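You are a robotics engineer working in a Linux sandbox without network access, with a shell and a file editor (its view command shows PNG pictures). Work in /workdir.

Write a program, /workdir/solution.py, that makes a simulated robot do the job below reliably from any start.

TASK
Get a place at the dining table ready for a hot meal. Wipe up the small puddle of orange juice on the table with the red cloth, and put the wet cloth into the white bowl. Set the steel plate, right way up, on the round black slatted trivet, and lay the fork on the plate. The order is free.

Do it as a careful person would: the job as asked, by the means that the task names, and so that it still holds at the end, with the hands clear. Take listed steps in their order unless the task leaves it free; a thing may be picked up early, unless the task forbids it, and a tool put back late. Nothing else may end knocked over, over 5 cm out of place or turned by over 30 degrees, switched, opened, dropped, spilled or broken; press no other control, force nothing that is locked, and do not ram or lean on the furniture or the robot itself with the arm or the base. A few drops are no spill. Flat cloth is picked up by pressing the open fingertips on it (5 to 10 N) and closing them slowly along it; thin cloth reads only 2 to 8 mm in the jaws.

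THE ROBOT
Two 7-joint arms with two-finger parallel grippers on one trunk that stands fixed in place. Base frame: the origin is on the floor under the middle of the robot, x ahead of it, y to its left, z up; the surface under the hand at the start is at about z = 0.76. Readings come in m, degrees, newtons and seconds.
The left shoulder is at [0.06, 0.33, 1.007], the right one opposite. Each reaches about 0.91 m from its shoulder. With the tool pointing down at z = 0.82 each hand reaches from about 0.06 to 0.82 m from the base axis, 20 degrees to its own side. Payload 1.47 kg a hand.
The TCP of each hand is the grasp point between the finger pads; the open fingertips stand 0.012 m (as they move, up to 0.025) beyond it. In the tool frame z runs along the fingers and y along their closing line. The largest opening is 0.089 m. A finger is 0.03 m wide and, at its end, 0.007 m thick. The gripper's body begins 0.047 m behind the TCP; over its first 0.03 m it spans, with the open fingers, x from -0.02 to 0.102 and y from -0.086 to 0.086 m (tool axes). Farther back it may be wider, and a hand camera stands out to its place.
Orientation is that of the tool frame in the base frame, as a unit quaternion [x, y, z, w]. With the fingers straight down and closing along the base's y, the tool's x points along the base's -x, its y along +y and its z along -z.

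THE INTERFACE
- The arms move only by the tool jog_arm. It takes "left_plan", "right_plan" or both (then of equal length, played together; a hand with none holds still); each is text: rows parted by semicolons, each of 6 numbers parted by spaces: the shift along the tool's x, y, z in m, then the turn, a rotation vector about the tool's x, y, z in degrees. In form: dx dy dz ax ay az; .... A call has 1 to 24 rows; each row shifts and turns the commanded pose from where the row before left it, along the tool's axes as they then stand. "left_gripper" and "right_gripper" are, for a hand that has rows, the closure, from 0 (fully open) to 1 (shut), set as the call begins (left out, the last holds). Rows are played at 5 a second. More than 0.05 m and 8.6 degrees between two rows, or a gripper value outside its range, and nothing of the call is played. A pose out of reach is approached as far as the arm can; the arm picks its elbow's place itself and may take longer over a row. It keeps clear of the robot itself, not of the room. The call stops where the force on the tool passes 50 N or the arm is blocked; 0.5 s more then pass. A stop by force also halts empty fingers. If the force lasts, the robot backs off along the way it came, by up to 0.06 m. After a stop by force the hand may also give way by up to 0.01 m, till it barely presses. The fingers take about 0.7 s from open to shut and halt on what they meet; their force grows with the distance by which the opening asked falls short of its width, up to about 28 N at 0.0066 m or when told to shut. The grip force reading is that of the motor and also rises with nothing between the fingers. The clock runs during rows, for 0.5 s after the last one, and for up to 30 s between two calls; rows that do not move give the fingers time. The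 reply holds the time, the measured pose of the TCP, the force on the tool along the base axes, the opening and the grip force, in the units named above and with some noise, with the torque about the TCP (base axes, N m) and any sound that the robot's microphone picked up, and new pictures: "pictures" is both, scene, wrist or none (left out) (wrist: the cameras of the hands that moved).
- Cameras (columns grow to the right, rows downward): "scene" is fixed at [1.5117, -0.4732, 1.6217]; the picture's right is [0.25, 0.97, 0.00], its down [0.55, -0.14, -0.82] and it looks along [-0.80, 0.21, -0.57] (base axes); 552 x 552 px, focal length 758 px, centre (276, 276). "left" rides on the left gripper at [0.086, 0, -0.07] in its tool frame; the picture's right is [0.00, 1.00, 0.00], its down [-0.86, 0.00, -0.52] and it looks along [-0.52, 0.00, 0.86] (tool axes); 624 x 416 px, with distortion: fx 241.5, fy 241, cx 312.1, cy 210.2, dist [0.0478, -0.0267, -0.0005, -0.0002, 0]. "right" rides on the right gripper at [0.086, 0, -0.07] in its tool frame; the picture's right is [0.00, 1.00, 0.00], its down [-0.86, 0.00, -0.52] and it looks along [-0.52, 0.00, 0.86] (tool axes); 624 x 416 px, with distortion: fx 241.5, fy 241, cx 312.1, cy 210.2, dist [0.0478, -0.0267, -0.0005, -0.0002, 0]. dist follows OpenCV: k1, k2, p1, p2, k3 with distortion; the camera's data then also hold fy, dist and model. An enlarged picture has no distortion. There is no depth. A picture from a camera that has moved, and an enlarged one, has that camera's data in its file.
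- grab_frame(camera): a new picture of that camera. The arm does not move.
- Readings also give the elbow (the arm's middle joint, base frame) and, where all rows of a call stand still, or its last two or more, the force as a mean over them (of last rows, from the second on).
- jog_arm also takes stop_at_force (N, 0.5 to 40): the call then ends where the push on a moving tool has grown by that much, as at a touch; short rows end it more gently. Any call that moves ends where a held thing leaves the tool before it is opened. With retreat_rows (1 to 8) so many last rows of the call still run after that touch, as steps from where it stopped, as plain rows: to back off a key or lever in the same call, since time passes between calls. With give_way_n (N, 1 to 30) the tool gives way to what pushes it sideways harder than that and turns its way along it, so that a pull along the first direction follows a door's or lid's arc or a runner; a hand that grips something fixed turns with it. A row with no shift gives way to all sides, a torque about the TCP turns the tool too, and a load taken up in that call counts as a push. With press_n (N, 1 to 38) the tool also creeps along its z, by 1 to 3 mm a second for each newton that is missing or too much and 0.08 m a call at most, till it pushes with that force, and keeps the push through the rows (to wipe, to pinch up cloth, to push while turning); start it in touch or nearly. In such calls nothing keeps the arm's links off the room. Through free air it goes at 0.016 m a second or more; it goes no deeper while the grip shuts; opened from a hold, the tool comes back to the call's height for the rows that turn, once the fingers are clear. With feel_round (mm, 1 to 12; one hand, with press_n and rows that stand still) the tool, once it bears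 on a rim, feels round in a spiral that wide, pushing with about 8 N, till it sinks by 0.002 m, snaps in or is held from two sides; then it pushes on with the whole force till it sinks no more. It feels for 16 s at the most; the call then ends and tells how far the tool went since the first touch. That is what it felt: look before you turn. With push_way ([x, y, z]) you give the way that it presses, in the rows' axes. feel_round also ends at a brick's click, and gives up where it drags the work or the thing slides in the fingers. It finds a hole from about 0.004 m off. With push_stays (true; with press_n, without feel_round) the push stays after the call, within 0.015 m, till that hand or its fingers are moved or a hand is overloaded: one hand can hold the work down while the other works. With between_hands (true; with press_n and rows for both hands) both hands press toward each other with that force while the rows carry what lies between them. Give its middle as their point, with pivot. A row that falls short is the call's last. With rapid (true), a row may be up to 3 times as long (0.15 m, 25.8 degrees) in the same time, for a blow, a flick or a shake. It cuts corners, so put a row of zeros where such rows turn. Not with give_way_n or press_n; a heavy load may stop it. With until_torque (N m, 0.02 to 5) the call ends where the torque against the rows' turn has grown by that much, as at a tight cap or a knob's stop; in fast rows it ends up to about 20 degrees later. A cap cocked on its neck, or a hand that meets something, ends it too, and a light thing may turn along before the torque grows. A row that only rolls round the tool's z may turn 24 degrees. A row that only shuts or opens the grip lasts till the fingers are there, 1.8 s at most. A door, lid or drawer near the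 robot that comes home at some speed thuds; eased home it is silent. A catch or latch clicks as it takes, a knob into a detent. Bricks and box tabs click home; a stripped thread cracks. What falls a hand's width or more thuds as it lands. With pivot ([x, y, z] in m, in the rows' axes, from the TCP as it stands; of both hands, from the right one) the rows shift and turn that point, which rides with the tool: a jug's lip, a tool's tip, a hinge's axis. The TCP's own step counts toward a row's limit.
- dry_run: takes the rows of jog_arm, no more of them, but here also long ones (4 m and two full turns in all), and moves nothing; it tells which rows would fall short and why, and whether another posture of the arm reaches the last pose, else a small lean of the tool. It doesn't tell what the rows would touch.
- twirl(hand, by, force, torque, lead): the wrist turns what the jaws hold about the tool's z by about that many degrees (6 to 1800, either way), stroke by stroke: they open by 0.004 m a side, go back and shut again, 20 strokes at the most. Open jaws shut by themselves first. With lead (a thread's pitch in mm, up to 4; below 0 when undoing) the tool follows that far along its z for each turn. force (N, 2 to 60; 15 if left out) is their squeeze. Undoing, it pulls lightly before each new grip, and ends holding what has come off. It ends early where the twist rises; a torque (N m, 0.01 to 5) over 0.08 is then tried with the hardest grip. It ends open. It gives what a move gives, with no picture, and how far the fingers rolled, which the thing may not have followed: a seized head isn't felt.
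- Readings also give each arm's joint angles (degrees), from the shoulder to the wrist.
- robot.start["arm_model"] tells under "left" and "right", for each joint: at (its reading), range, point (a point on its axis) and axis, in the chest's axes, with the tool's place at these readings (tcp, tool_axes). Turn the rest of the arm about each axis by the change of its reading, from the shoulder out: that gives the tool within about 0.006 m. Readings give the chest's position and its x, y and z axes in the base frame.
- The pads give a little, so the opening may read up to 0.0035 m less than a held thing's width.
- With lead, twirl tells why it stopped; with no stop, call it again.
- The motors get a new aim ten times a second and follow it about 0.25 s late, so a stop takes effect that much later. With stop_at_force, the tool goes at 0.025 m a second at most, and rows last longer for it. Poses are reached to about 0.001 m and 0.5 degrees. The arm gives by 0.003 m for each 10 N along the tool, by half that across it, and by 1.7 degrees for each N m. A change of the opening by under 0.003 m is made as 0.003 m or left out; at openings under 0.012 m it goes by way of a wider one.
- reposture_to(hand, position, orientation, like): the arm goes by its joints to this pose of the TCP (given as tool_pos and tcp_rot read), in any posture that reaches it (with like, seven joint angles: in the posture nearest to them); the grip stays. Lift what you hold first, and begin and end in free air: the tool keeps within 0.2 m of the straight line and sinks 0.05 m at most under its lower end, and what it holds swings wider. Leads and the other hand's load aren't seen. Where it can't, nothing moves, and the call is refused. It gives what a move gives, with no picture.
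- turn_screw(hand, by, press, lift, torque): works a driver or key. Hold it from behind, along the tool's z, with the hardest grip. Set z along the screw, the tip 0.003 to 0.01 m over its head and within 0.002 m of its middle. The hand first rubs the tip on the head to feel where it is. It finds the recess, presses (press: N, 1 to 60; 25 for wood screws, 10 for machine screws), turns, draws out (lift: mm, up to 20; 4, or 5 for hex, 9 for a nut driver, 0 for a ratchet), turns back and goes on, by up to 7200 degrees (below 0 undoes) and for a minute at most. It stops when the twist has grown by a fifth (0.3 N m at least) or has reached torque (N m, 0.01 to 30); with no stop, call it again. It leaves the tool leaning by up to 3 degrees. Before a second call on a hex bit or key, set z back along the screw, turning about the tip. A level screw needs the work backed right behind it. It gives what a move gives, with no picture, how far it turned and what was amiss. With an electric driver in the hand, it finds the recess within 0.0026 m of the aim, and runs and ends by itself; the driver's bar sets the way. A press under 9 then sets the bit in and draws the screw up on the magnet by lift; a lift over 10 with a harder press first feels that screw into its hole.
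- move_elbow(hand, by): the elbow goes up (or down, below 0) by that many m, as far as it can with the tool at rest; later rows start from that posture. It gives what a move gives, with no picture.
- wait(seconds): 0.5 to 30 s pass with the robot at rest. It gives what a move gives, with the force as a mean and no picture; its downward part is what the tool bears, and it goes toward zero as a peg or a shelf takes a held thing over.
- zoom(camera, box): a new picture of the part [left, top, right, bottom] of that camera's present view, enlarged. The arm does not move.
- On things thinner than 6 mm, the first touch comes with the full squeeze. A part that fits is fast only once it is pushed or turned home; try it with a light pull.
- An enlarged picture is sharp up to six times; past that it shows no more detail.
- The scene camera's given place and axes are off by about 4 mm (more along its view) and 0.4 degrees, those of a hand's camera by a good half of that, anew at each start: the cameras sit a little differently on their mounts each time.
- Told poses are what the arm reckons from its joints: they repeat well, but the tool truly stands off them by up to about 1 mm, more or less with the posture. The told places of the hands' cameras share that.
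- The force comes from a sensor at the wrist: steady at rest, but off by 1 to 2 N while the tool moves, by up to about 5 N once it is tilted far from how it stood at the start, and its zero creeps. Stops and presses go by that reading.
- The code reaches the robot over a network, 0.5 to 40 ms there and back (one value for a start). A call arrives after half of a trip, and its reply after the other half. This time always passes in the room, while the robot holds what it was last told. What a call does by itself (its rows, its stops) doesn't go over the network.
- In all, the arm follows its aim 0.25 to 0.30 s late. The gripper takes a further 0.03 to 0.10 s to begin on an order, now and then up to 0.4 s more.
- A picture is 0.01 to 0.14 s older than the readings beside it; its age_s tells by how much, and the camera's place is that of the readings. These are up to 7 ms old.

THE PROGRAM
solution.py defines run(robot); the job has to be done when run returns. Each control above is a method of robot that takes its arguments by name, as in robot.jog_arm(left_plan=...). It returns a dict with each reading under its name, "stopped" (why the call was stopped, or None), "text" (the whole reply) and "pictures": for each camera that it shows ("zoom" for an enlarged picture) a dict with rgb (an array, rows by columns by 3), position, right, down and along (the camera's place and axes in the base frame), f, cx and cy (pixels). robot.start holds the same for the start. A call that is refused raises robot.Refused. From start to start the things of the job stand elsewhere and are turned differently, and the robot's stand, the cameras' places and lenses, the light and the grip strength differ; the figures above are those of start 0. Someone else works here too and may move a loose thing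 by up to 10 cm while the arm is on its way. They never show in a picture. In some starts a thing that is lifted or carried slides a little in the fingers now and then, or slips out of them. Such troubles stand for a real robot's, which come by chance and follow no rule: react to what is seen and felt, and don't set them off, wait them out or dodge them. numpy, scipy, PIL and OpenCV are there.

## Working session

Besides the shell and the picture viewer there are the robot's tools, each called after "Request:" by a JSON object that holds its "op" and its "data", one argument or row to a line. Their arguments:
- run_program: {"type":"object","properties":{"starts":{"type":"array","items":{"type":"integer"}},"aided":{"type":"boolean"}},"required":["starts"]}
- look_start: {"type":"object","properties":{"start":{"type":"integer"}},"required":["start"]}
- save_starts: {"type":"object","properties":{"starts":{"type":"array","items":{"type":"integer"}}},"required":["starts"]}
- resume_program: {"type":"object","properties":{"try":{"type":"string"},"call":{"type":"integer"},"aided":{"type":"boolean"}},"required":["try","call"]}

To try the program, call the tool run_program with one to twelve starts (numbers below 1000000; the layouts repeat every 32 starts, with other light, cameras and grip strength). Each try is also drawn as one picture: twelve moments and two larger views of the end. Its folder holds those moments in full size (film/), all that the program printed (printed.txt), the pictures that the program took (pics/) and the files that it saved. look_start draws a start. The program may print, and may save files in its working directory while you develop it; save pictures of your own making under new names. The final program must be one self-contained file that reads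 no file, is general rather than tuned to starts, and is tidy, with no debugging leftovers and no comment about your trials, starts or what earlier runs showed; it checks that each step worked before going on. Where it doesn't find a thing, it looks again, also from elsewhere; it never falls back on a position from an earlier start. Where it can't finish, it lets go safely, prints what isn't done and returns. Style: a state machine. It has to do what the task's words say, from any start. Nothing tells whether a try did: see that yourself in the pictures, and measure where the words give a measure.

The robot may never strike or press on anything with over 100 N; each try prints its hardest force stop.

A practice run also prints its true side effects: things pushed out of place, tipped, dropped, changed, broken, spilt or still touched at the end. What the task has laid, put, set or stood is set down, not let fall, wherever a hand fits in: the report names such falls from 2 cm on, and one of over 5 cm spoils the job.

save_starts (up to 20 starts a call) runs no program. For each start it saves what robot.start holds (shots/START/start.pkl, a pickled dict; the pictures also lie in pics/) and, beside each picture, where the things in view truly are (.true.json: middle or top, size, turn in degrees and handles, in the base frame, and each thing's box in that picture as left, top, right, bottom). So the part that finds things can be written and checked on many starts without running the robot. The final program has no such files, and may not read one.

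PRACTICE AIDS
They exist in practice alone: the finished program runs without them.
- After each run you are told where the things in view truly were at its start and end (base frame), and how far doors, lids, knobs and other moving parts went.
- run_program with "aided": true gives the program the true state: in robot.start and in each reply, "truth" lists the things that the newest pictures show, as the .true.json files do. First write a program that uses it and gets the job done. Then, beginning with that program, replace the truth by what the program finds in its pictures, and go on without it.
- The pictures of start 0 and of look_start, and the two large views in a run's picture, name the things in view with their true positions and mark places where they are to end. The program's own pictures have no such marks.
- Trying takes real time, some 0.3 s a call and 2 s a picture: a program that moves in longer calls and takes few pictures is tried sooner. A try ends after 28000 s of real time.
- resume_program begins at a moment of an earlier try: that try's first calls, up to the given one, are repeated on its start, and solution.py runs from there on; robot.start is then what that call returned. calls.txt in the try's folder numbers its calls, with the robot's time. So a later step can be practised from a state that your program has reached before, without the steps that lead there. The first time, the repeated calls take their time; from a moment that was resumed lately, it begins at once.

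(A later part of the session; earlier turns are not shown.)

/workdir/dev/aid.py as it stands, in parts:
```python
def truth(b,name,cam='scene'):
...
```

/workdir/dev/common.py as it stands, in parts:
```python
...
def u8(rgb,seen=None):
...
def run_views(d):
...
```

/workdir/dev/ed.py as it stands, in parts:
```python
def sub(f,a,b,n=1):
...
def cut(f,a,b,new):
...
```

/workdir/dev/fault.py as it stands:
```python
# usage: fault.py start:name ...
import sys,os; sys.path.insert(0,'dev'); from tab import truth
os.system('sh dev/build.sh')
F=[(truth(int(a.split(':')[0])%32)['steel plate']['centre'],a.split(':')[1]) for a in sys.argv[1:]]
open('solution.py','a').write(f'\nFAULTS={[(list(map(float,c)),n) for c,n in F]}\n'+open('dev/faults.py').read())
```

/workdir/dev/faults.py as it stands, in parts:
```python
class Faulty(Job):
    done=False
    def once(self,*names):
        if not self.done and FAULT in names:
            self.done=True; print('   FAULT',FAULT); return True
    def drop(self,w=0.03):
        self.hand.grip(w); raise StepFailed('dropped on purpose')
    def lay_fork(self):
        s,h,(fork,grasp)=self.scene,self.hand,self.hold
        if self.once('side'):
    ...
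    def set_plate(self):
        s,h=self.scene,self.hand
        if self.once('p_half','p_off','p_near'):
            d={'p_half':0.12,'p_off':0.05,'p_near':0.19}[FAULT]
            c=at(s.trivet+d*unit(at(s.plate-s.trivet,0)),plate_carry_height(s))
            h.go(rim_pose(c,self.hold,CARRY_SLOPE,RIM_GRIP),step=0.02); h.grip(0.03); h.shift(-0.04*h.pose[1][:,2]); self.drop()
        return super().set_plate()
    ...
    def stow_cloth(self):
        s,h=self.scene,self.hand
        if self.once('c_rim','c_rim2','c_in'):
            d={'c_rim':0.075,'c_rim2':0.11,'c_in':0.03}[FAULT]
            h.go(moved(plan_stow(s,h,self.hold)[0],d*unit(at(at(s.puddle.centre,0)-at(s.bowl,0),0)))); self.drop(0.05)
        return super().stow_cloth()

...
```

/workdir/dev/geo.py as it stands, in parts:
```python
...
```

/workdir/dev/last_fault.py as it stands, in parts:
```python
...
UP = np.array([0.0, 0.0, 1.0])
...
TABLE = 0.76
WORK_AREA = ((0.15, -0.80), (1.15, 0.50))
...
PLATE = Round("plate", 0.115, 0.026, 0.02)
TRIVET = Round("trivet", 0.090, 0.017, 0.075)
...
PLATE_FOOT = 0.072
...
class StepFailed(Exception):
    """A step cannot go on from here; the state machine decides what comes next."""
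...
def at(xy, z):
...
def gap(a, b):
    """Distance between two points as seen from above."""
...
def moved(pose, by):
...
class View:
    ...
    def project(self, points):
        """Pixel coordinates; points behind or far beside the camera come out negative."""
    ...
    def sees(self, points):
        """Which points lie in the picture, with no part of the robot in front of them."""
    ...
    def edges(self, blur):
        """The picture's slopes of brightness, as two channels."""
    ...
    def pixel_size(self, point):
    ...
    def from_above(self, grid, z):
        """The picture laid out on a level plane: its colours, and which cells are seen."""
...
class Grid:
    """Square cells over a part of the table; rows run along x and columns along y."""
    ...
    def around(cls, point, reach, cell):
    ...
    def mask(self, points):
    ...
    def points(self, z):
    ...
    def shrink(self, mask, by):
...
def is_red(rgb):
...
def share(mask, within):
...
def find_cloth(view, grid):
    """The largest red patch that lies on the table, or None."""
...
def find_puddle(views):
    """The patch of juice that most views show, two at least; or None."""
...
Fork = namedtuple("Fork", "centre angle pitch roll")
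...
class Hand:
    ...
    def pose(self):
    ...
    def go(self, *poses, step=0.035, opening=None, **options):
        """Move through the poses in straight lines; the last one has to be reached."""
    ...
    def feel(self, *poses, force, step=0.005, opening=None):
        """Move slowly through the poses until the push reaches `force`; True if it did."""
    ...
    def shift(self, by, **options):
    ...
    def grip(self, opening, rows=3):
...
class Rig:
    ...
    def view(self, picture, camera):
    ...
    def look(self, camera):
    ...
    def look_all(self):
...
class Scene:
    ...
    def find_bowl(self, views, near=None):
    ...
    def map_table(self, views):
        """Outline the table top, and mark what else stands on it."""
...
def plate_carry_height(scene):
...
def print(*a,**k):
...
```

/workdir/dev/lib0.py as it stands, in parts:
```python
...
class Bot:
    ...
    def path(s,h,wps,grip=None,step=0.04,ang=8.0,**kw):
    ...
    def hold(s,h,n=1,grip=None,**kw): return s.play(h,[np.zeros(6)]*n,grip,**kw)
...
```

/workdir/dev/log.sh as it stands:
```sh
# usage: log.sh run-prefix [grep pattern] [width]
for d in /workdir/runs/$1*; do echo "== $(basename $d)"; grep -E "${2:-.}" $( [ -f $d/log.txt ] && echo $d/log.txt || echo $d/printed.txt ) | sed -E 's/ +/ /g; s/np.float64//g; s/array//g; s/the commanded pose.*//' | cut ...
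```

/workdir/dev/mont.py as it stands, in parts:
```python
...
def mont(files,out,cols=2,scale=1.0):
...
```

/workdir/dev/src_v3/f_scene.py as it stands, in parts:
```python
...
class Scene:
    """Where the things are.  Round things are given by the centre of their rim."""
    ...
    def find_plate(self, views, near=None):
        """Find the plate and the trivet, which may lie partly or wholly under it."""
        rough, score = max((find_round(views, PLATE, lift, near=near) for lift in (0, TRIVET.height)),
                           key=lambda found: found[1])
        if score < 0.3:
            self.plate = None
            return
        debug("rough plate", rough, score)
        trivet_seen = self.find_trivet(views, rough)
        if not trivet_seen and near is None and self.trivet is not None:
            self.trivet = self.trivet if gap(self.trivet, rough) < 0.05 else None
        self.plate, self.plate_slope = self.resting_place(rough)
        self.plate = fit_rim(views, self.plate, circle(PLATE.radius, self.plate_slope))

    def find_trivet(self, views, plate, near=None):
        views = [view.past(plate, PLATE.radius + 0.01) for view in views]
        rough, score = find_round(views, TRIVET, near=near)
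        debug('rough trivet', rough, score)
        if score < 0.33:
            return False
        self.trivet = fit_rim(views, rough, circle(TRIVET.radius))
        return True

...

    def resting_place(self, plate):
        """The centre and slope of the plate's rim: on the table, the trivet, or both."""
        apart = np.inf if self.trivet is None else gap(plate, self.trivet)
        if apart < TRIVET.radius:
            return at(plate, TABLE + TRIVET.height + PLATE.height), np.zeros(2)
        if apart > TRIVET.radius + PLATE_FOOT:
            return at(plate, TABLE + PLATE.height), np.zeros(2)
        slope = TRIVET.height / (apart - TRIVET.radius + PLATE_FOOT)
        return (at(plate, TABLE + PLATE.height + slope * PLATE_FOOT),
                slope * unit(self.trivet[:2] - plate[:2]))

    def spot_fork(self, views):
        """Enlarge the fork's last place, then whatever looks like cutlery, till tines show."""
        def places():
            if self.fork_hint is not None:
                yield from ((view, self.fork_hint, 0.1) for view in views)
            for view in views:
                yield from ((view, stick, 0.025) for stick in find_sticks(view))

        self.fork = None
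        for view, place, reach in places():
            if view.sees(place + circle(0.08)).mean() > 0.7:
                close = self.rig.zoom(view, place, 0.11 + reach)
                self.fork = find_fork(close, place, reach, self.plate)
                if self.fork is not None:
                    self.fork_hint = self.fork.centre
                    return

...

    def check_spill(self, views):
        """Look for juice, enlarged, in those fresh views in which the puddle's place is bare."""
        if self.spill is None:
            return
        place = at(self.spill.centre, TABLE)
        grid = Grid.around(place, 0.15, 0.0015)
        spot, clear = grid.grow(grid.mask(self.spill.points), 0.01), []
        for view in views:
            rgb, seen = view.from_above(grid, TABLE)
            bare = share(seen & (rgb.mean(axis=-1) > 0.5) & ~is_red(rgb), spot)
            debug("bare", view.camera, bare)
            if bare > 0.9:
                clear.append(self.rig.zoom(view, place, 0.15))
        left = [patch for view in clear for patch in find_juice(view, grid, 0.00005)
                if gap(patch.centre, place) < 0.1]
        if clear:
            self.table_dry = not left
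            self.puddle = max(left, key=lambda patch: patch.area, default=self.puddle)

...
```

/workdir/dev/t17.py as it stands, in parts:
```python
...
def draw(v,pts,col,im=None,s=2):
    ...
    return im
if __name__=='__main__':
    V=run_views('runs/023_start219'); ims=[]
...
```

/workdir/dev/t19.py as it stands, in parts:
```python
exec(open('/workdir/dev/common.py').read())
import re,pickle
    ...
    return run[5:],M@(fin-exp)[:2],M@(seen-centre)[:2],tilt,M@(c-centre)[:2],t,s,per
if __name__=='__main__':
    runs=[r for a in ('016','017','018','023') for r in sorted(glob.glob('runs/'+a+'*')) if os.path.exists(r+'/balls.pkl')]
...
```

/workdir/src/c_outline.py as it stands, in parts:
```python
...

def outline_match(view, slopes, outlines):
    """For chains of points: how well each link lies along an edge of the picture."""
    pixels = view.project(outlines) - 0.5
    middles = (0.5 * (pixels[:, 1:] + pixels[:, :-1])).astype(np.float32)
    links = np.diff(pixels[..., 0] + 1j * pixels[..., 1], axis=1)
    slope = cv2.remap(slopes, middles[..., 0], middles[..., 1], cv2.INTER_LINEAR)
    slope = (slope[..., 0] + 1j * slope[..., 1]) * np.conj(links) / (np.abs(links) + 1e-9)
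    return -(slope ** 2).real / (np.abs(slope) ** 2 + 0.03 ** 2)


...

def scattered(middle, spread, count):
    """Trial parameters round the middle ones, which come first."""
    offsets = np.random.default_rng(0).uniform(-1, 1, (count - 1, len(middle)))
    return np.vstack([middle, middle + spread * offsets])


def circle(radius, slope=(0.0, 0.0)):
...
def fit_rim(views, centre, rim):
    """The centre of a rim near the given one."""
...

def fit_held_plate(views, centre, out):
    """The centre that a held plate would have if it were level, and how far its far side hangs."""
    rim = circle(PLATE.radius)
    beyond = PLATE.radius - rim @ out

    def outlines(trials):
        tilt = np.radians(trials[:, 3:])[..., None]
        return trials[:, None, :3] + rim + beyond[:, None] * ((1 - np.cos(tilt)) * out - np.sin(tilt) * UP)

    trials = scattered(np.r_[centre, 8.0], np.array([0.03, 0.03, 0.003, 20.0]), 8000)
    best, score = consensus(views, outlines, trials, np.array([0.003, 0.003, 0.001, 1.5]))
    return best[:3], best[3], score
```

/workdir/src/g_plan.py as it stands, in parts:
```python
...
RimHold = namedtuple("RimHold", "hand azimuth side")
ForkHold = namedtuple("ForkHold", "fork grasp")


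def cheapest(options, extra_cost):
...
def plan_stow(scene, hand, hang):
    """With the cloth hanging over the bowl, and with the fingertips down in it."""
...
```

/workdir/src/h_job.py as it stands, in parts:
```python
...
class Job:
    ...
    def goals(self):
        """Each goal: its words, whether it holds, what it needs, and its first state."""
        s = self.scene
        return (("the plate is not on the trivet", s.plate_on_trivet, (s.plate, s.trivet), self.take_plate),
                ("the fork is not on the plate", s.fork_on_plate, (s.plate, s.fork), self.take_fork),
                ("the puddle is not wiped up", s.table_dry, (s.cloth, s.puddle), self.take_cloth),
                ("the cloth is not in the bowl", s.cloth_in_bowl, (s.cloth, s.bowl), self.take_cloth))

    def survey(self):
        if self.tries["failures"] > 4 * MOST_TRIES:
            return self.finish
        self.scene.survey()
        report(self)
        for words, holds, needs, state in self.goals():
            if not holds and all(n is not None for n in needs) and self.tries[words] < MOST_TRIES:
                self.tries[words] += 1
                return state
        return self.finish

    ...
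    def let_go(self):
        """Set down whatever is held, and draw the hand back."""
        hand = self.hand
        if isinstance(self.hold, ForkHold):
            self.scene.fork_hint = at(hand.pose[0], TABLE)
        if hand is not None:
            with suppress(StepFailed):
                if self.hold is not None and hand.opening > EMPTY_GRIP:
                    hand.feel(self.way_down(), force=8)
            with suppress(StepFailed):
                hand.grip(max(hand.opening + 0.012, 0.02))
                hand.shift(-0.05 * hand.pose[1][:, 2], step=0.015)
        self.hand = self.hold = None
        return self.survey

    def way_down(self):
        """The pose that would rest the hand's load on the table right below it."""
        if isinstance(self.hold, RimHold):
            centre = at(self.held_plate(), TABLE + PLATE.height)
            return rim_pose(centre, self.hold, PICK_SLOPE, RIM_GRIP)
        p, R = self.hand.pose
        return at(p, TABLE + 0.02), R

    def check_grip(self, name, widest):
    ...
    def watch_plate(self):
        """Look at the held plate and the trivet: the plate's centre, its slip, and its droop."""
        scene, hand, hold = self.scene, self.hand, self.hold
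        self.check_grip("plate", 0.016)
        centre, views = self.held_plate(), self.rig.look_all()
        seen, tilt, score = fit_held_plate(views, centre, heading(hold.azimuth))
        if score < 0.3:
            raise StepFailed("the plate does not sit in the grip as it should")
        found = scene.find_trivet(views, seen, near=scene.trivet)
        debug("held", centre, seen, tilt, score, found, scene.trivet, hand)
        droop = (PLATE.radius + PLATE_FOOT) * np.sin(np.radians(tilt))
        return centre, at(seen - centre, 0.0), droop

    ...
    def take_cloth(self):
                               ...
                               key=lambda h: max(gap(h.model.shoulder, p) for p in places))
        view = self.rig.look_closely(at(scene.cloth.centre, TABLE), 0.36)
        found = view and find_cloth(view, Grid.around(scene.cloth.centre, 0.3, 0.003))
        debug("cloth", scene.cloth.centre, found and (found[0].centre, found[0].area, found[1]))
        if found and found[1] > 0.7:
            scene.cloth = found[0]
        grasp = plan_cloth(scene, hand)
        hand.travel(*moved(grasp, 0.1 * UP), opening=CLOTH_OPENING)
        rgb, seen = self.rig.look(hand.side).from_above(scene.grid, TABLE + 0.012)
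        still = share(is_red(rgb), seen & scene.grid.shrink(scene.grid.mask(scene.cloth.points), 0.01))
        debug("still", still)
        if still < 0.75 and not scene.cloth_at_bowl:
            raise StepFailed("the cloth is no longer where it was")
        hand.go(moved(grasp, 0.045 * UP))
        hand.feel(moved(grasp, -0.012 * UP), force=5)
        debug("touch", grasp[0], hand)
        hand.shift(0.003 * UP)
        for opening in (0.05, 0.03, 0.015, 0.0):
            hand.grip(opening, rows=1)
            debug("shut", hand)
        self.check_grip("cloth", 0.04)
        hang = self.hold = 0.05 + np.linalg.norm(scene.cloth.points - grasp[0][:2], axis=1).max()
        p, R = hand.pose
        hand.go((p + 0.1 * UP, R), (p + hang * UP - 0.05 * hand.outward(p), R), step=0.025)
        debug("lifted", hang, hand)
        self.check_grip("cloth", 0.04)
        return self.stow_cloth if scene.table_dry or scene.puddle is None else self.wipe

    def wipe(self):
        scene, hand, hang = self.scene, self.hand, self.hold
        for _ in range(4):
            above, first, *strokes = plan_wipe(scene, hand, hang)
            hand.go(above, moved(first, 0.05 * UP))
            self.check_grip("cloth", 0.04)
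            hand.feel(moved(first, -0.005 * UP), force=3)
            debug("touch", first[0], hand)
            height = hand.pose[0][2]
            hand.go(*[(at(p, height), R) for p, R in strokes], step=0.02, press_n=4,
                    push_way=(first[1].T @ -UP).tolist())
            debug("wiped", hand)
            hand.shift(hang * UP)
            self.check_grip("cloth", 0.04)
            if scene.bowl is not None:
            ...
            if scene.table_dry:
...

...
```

View /workdir/runs/025_start7/film.png

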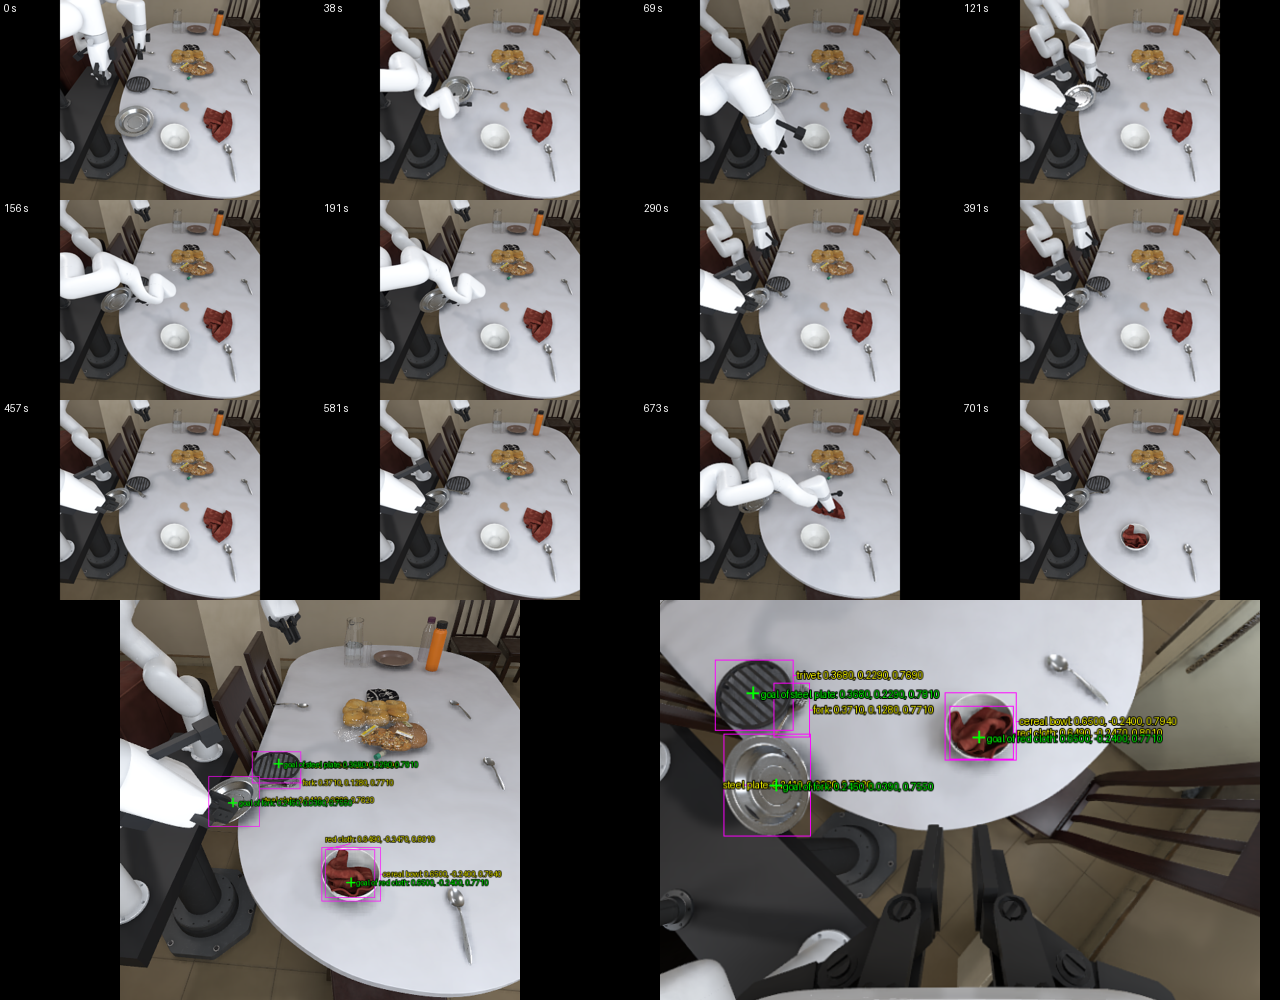

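```bash
cd /workdir && P=runs/025_start7; ls $P/pics | grep png | sed -n 11,24p | tr '\n' ' '; F=$(ls $P/pics/*_scene.png | sed -n 4p); n=$(basename $F | cut -c1-3); python3 dev/mont.py 3 0.9 $(ls $P/pics/*.png | grep -B2 $F) $P/film/01_38s.png $(ls $P/pics/*_left.png | sed -n 5,6p)
```

```text
037_right.png 038_left.png 039_scene.png 040_zoom.png 041_zoom.png 042_zoom.png 043_zoom.png 047_right.png 054_left.png 062_right.png 067_right.png 075_left.png 082_right.png 090_left.png 
```

View /workdir/dev/m.png

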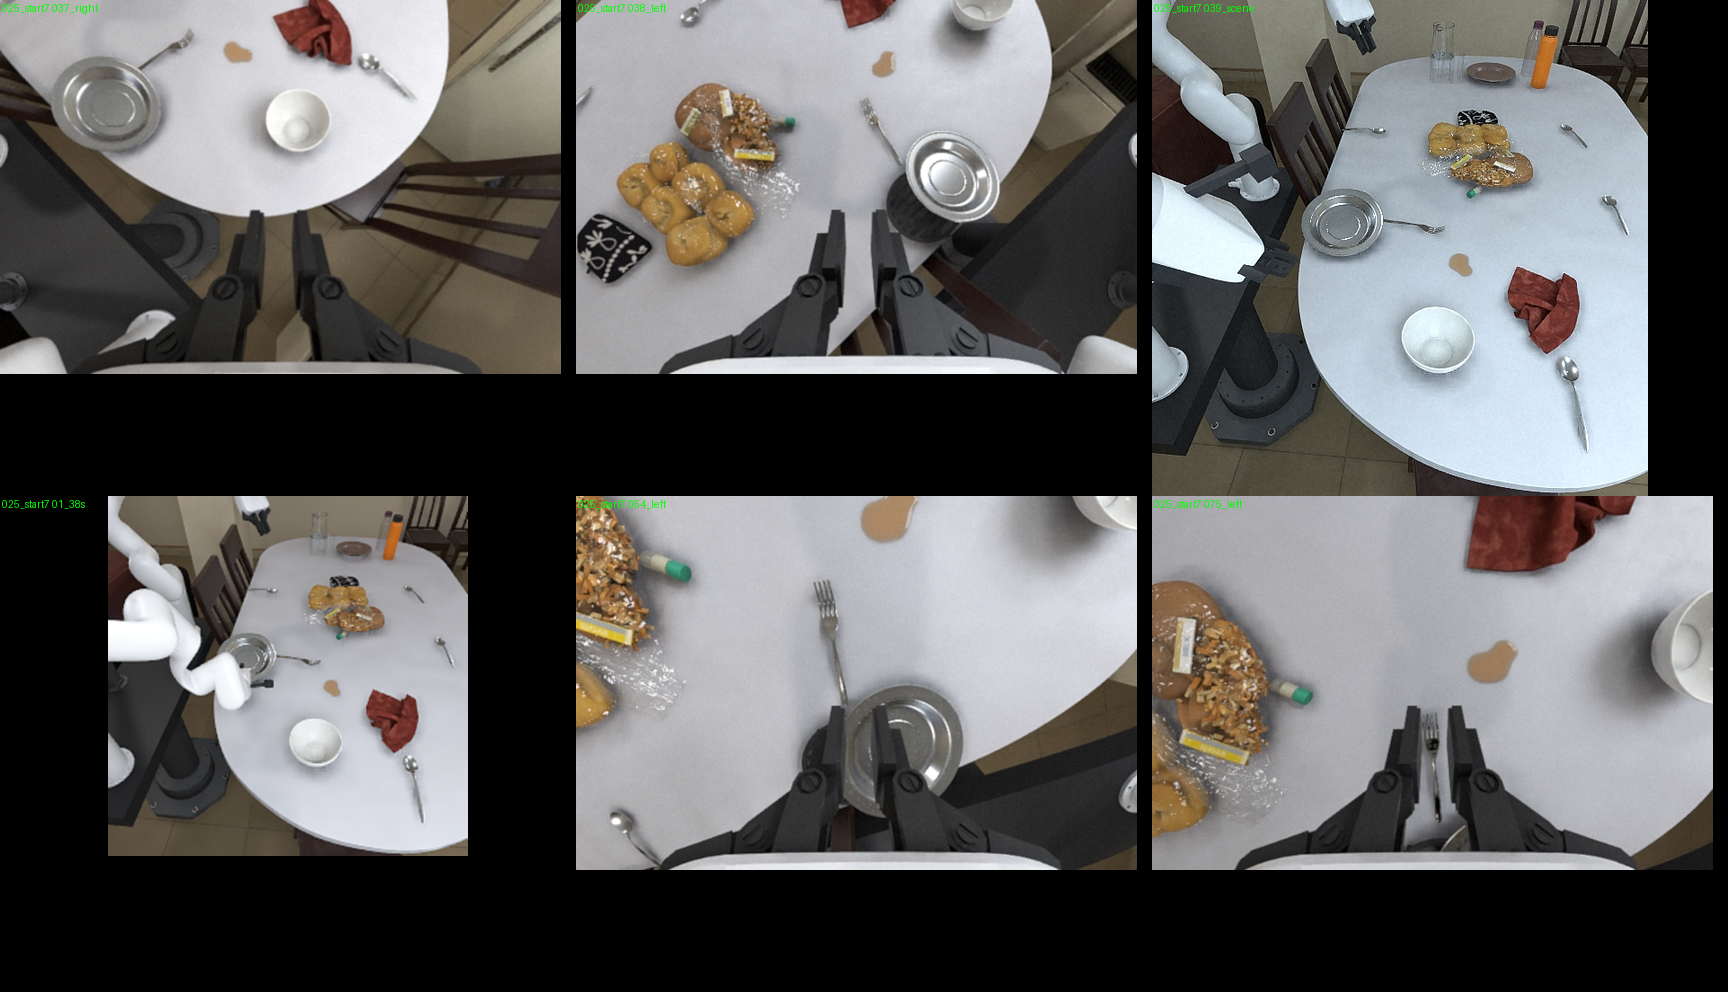

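```bash
cd /workdir && python3 - <<'E'
exec(open('dev/ed.py').read())
cut('src/c_outline.py','def outline_match(','def scattered','''def outline_match(view, outlines, blur):
    """For chains of points: how much of each lies along edges, and how much is in view."""
    seen = view.sees(outlines[0])
    seen = (seen[1:] & seen[:-1]) / (len(seen) - 1.0)
    slopes = view.edges(max(0.8, blur / view.pixel_size(outlines[0, 0])))
    pixels = view.project(outlines) - 0.5
    middles = (0.5 * (pixels[:, 1:] + pixels[:, :-1])).astype(np.float32)
    links = np.diff(pixels[..., 0] + 1j * pixels[..., 1], axis=1)
    slope = cv2.remap(slopes, middles[..., 0], middles[..., 1], cv2.INTER_LINEAR)
    slope = (slope[..., 0] + 1j * slope[..., 1]) * np.conj(links) / (np.abs(links) + 1e-9)
    return (-(slope ** 2).real / (np.abs(slope) ** 2 + 0.03 ** 2)) @ seen, seen.sum()


def fit_outline(view, outline, trials, jitter):
    """Starting from trial parameters, those at which `outline` best meets edges, and a score."""
    random = np.random.default_rng(0)
    for blur in (0.0025, 0.0018, 0.0012, 0.0008):
        votes, seen = outline_match(view, outline(trials), blur)
        order = np.argsort(-votes)
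        best, score = trials[order[0]], votes[order[0]] / (0.1 + seen)
        trials = np.repeat(trials[order[:20]], 50, axis=0)
        trials[1:] += jitter * random.normal(size=trials[1:].shape)
        jitter = 0.5 * jitter
    return best, float(score)


''')
sub('src/c_outline.py','def fit_held_plate','''def settle_plate(views, rough, trivet):
    """The centre and slope of the plate's rim: on the table, on the trivet, or tipped on both."""
    if trivet is None or gap(rough, trivet) > 0.25:
        return at(rough, TABLE + PLATE.height), np.zeros(2)
    grid = Grid.around(rough, 0.06, 0.002)
    places = grid.points(0.0).reshape(-1, 3)[:, :2]
    toward = trivet[:2] - places
    apart = np.linalg.norm(toward, axis=1) + 1e-6
    tipped = TRIVET.height / (np.maximum(apart, 0.07) - TRIVET.radius + PLATE_FOOT)
    rests = (((apart < 0.11) * TRIVET.height, 0.0 * apart, (apart < 0.11) | (apart > 0.15)),
             (tipped * PLATE_FOOT, tipped, (apart > 0.07) & (apart < 0.17)))
    rim, fits = circle(PLATE.radius), []
    for lift, tilt, possible in rests:
        centres = np.column_stack([places, TABLE + PLATE.height + lift])
        slopes = (tilt / apart)[:, None] * toward
        rims = centres[:, None] + rim + (slopes @ rim[:, :2].T)[..., None] * UP
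        votes = [outline_match(view, rims, 0.002)[0].reshape(grid.shape) for view in views]
        total = sum(0.8 * ndimage.maximum_filter(v, size=7) + 0.2 * v for v in votes)
        best = np.argmax(total.ravel() * possible)
        fits.append((total.flat[best] * possible[best], centres[best], slopes[best]))
    return max(fits, key=lambda fit: fit[0])[1:]


def fit_held_plate''')
cut('src/f_scene.py','''        trivet_seen = self.find_trivet''','    def find_trivet','''        if not self.find_trivet(views, rough) and near is None and self.trivet is not None:
            self.trivet = self.trivet if gap(self.trivet, rough) < 0.2 else None
        rough, self.plate_slope = settle_plate(views, rough, self.trivet)
        self.plate = fit_rim(views, rough, circle(PLATE.radius, self.plate_slope))

''')
cut('src/f_scene.py','    def resting_place','    def spot_fork','')
sub('src/h_job.py','''        s = self.scene
        return (''','''        s = self.scene
        level_plate = None if s.plate_slope.any() else s.plate
        return (''')
sub('src/h_job.py','s.fork_on_plate, (s.plate, s.fork)','s.fork_on_plate, (level_plate, s.fork)')
E
cat > dev/t20.py <<'E'
exec(open('/workdir/dev/t17.py').read().split("if __name__")[0])
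ims=[]
for run,k,tr in (('025_start7',3,(0.37,0.22)),('025_start6',3,(0.37,0.12)),('025_start16',3,(0.523,0.071))):
    V=run_views('runs/'+run); ks=sorted(V); n=int(os.path.basename(sorted(glob.glob(f'runs/{run}/pics/*_scene.png'))[k])[:3]); i=ks.index(n); vs=[V[j]() for j in ks[i-2:i+1]]
    sc=Scene(None); sc.trivet=at(tr,0.777)
    def debug(*a): print('  ',*a)
    t0=time.time(); sc.find_plate(vs); print(run,sc.plate,sc.plate_slope,sc.trivet,gap(sc.plate,sc.trivet),time.time()-t0)
    for v in vs:
        im=draw(v,sc.plate+circle(0.115,sc.plate_slope),(255,0,0)); im=draw(v,sc.trivet+circle(0.09),(0,255,0),im)
        im=np.pad(im,((300,300),(300,300),(0,0))); x,y=(v.project(sc.plate)*2).astype(int)+300; ims.append(im[y-170:y+170,x-220:x+220].copy())
mont(ims,'dev/m.png',3)
E
python3 dev/t20.py
```

```text
   rough plate [0.381 0.106 0.786] 0.45307373029315506
   rough trivet [0.186 0.277 0.777] 0.19900078666627025
025_start7 [0.379 0.125 0.802] [-0.021  0.221] [0.37  0.22  0.777] 0.09511189447063406 0.7111783027648926
   rough plate [ 0.393 -0.05   0.786] 0.4945142544893049
   rough trivet [0.369 0.118 0.777] 0.5762996134392585
025_start6 [ 0.388 -0.037  0.795] [-0.012  0.12 ] [0.372 0.12  0.777] 0.15799461279574278 0.804577112197876
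   rough plate [ 0.447 -0.038  0.803] 0.48206067446825457
   rough trivet [0.522 0.07  0.777] 0.5284813901905161
025_start16 [ 0.45  -0.031  0.797] [0.085 0.124] [0.523 0.074 0.777] 0.12840917444167144 0.7870142459869385
```

View /workdir/dev/m.png

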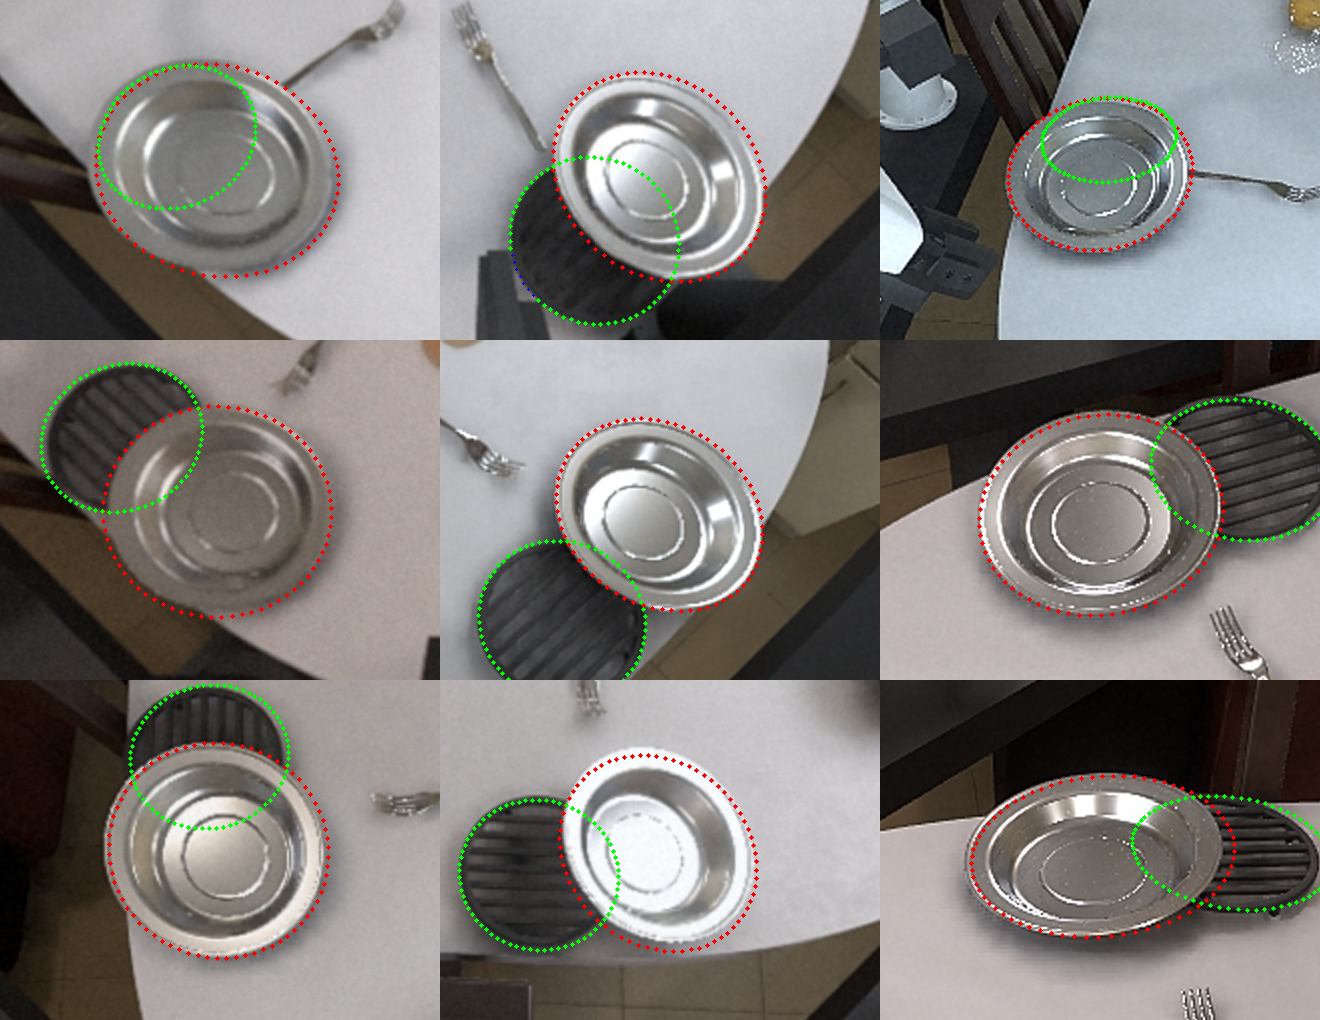

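```bash
cd /workdir && cat > dev/t21.py <<'E'
exec(open('/workdir/dev/common.py').read())
import re
from multiprocessing import Pool
cv2.setNumThreads(1)
def one(run):
    s=int(run.split('start')[1]); T=truth(s%32); V=run_views(run); ks=sorted(V); vs=[V[k]() for k in ks[:3]]
    sc=Scene(None); sc.find_plate(vs); sc.find_bowl(vs); g=Grid(*WORK_AREA,0.003)
    sc.cloth=max(filter(None,(find_cloth(v,g) for v in vs)),key=lambda c:c[1]**2*c[0].area)[0]; sc.spill=find_puddle(vs); sc.fork=Fork(at(T['fork']['centre'],TABLE),T['fork']['yaw'],0,0)
    sc.map_table(vs); h=plate_carry_height(sc)
    rgb,seen=vs[0].from_above(sc.grid,TABLE); im=u8(rgb,seen); im[sc.clutter]=(255,0,255); im[sc.top&~sc.grid.shrink(sc.top,0.005)]=(0,255,0)
    cv2.putText(im,f'{s} {h:.3f}',(2,12),0,0.4,(255,255,0))
    return s,h,im
if __name__=='__main__':
    runs=[r for a in ('016','017','018','023','025') for r in sorted(glob.glob('runs/'+a+'*'))]
    with Pool(os.cpu_count()) as P: R=P.map(one,runs)
    print([(s,round(h,3)) for s,h,_ in R if h>0.845],len(R))
    mont([im for s,h,im in R if h>0.845][:8] or [R[0][2]],'dev/m.png',4,1.5)
E
python3 dev/t21.py; sh dev/log.sh 025_start10 . 170 | sed -n '/141.5 s/,/184.1 s/p' | grep -v rough
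```

```text
[] 48
 141.5 s survey
 . bare right 1.0000
 . bare left 1.0000
 . bare scene 1.0000
 . fit right [0.392 0.23 0.789] 193.9742 -9.6995 0.5135 1
 . plate [0.372 0.225 0.803] trivet [0.373 0.225 0.777] bowl [ 0.655 -0.278 0.827] fork (([0.392, 0.23 , 0.789]), 194) cloth (([ 0.645, -0.111]), 0.0209) puddle (([0.707,
 146.9 s take_cloth
 . cloth [ 0.645 -0.111] (([ 0.646, -0.112]), 0.020214, 1.0)
 . still 1.0000
 . touch [ 0.645 -0.11 0.778] [ 0.646 -0.11 0.794] w0.0705 F[0. 0.4 2.5] g0.4 m59 q[20. 41. 1.]
 . shut [ 0.646 -0.11 0.798] w0.0497 F[ 0.3 -0.4 2.9] g1.0 m59 q[20. 41. 1.]
 . shut [ 0.647 -0.11 0.799] w0.0305 F[ 0.2 -0.4 4.6] g4.9 m58 q[20. 41. 1.]
 . shut [ 0.647 -0.11 0.799] w0.0205 F[-1.1 -1. 5.8] g20.8 m58 q[20. 41. 1.]
 . shut [ 0.647 -0.11 0.8 ] w0.0197 F[ 0. -0.3 4.8] g25.0 m58 q[20. 41. 1.]
 . lifted 0.1601 [ 0.599 -0.128 0.957] w0.0189 F[-0.2 0.2 -0.6] g23.5 m63 q[19. 21. 1.]
 164.7 s stow_cloth
 . bowl [ 0.653 -0.286 0.827]
 . down [ 0.653 -0.286 0.821] [ 0.653 -0.285 0.821] w0.0184 F[0. 0. 1.2] g21.5 m67 q[ 8. 33. -4.]
 174.0 s survey
 . bare right 1.0000
 . bare left 1.0000
 . bare scene 1.0000
 . fit right [0.392 0.23 0.789] 193.8964 -9.6995 0.4671 1
 . plate [0.372 0.226 0.803] trivet [0.373 0.225 0.777] bowl [ 0.657 -0.278 0.827] fork (([0.392, 0.23 , 0.789]), 194) cloth (([ 0.683, -0.274]), 0.014) puddle (([0.707, 
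 184.1 s finish
```

View /workdir/dev/m.png

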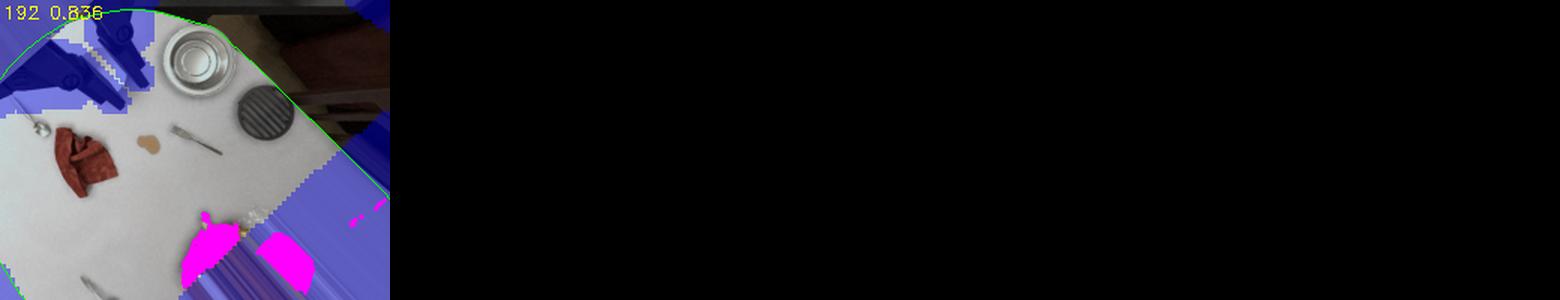

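```bash
cd /workdir && python3 - <<'E'
exec(open('dev/ed.py').read())
sub('src/g_plan.py','''ForkHold = namedtuple("ForkHold", "fork grasp")
''','''ForkHold = namedtuple("ForkHold", "fork grasp")
ClothHold = namedtuple("ClothHold", "hang")     # how far the cloth may hang below the hand
''')
sub('src/h_job.py','hand.feel(self.way_down(), force=8)','hand.feel(self.way_down(), force=5)')
sub('src/h_job.py','''        return at(p, TABLE + 0.02), R
''','''        return at(p, TABLE + (0.02 if isinstance(self.hold, ForkHold) else 0.10)), R
''')
cut('src/h_job.py','''        rgb, seen = self.rig.look(hand.side).from_above''','''        hand.shift(0.003 * UP)''','''        hand.go(moved(grasp, 0.045 * UP))
        hand.feel(moved(grasp, -0.012 * UP), force=5)
        debug("touch", grasp[0], hand)
        if not scene.cloth_at_bowl and not scene.cloth_unmoved(self.rig.look_all()):
            raise StepFailed("the cloth is no longer where it was")
''')
sub('src/h_job.py','''        hang = self.hold = 0.05 + np.linalg.norm(scene.cloth.points - grasp[0][:2], axis=1).max()
''','''        hang = 0.05 + np.linalg.norm(scene.cloth.points - grasp[0][:2], axis=1).max()
        self.hold = ClothHold(hang)
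''')
sub('src/h_job.py','self.scene, self.hand, self.hold\n        for _ in range(4)','self.scene, self.hand, self.hold.hang\n        for _ in range(4)')
sub('src/h_job.py','scene, hand, hang = self.scene, self.hand, self.hold\n','scene, hand, hang = self.scene, self.hand, self.hold.hang\n')
sub('src/f_scene.py','''    def check_spill(''','''    def cloth_unmoved(self, views):
        """Whether the views still show red where the cloth lay."""
        place = self.grid.shrink(self.grid.mask(self.cloth.points), 0.01)
        rgb, seen = map(np.array, zip(*(view.from_above(self.grid, TABLE + 0.012) for view in views)))
        debug("still", share(is_red(rgb), seen & place), [round(share(is_red(r), s & place),2) for r,s in zip(rgb,seen)], (seen&place).sum(axis=(1,2)))
        return not (seen & place).any() or share(is_red(rgb), seen & place) > 0.7

    def check_spill(''')
sub('dev/faults.py',"self.hand.grip(w); raise","self.hand.grip(w)\n        if isinstance(self.hold,ForkHold): self.scene.fork_hint=at(self.hand.pose[0],TABLE)\n        self.hold=None; raise")
sub('dev/faults.py',"plan_stow(s,h,self.hold)","plan_stow(s,h,self.hold.hang)")
sub('dev/faults.py',"""'p_near'):
            d={'p_half':0.12,'p_off':0.05,'p_near':0.19}""","""'p_near','p_3','p_8'):
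            d={'p_half':0.12,'p_off':0.05,'p_near':0.17,'p_3':0.02,'p_8':0.08}""")
sub('dev/faults.py',"h.grip(0.03); h.shift(-0.04*h.pose[1][:,2]); self.drop()","h.grip(0.06); self.drop(0.06)")
sub('dev/faults.py',"    def once(","""    def survey(self):
        r=super().survey()
        t=self.rig.robot.grab_frame(camera='scene')['truth']; t=t['things'] if isinstance(t,dict) else t
        debug('TRUTH',[(x['name'],x['centre'],x.get('yaw'),x.get('tilt')) for x in t if x['name'] in('steel plate','trivet','fork','cereal bowl')]); return r
    def once(""")
E
python3 dev/fault.py 7:p_off 5:p_off 12:p_8 28:p_8 13:p_3 22:p_near 30:p_half 1:p_half; python3 -c "import solution"
```

```text
(no output)
```

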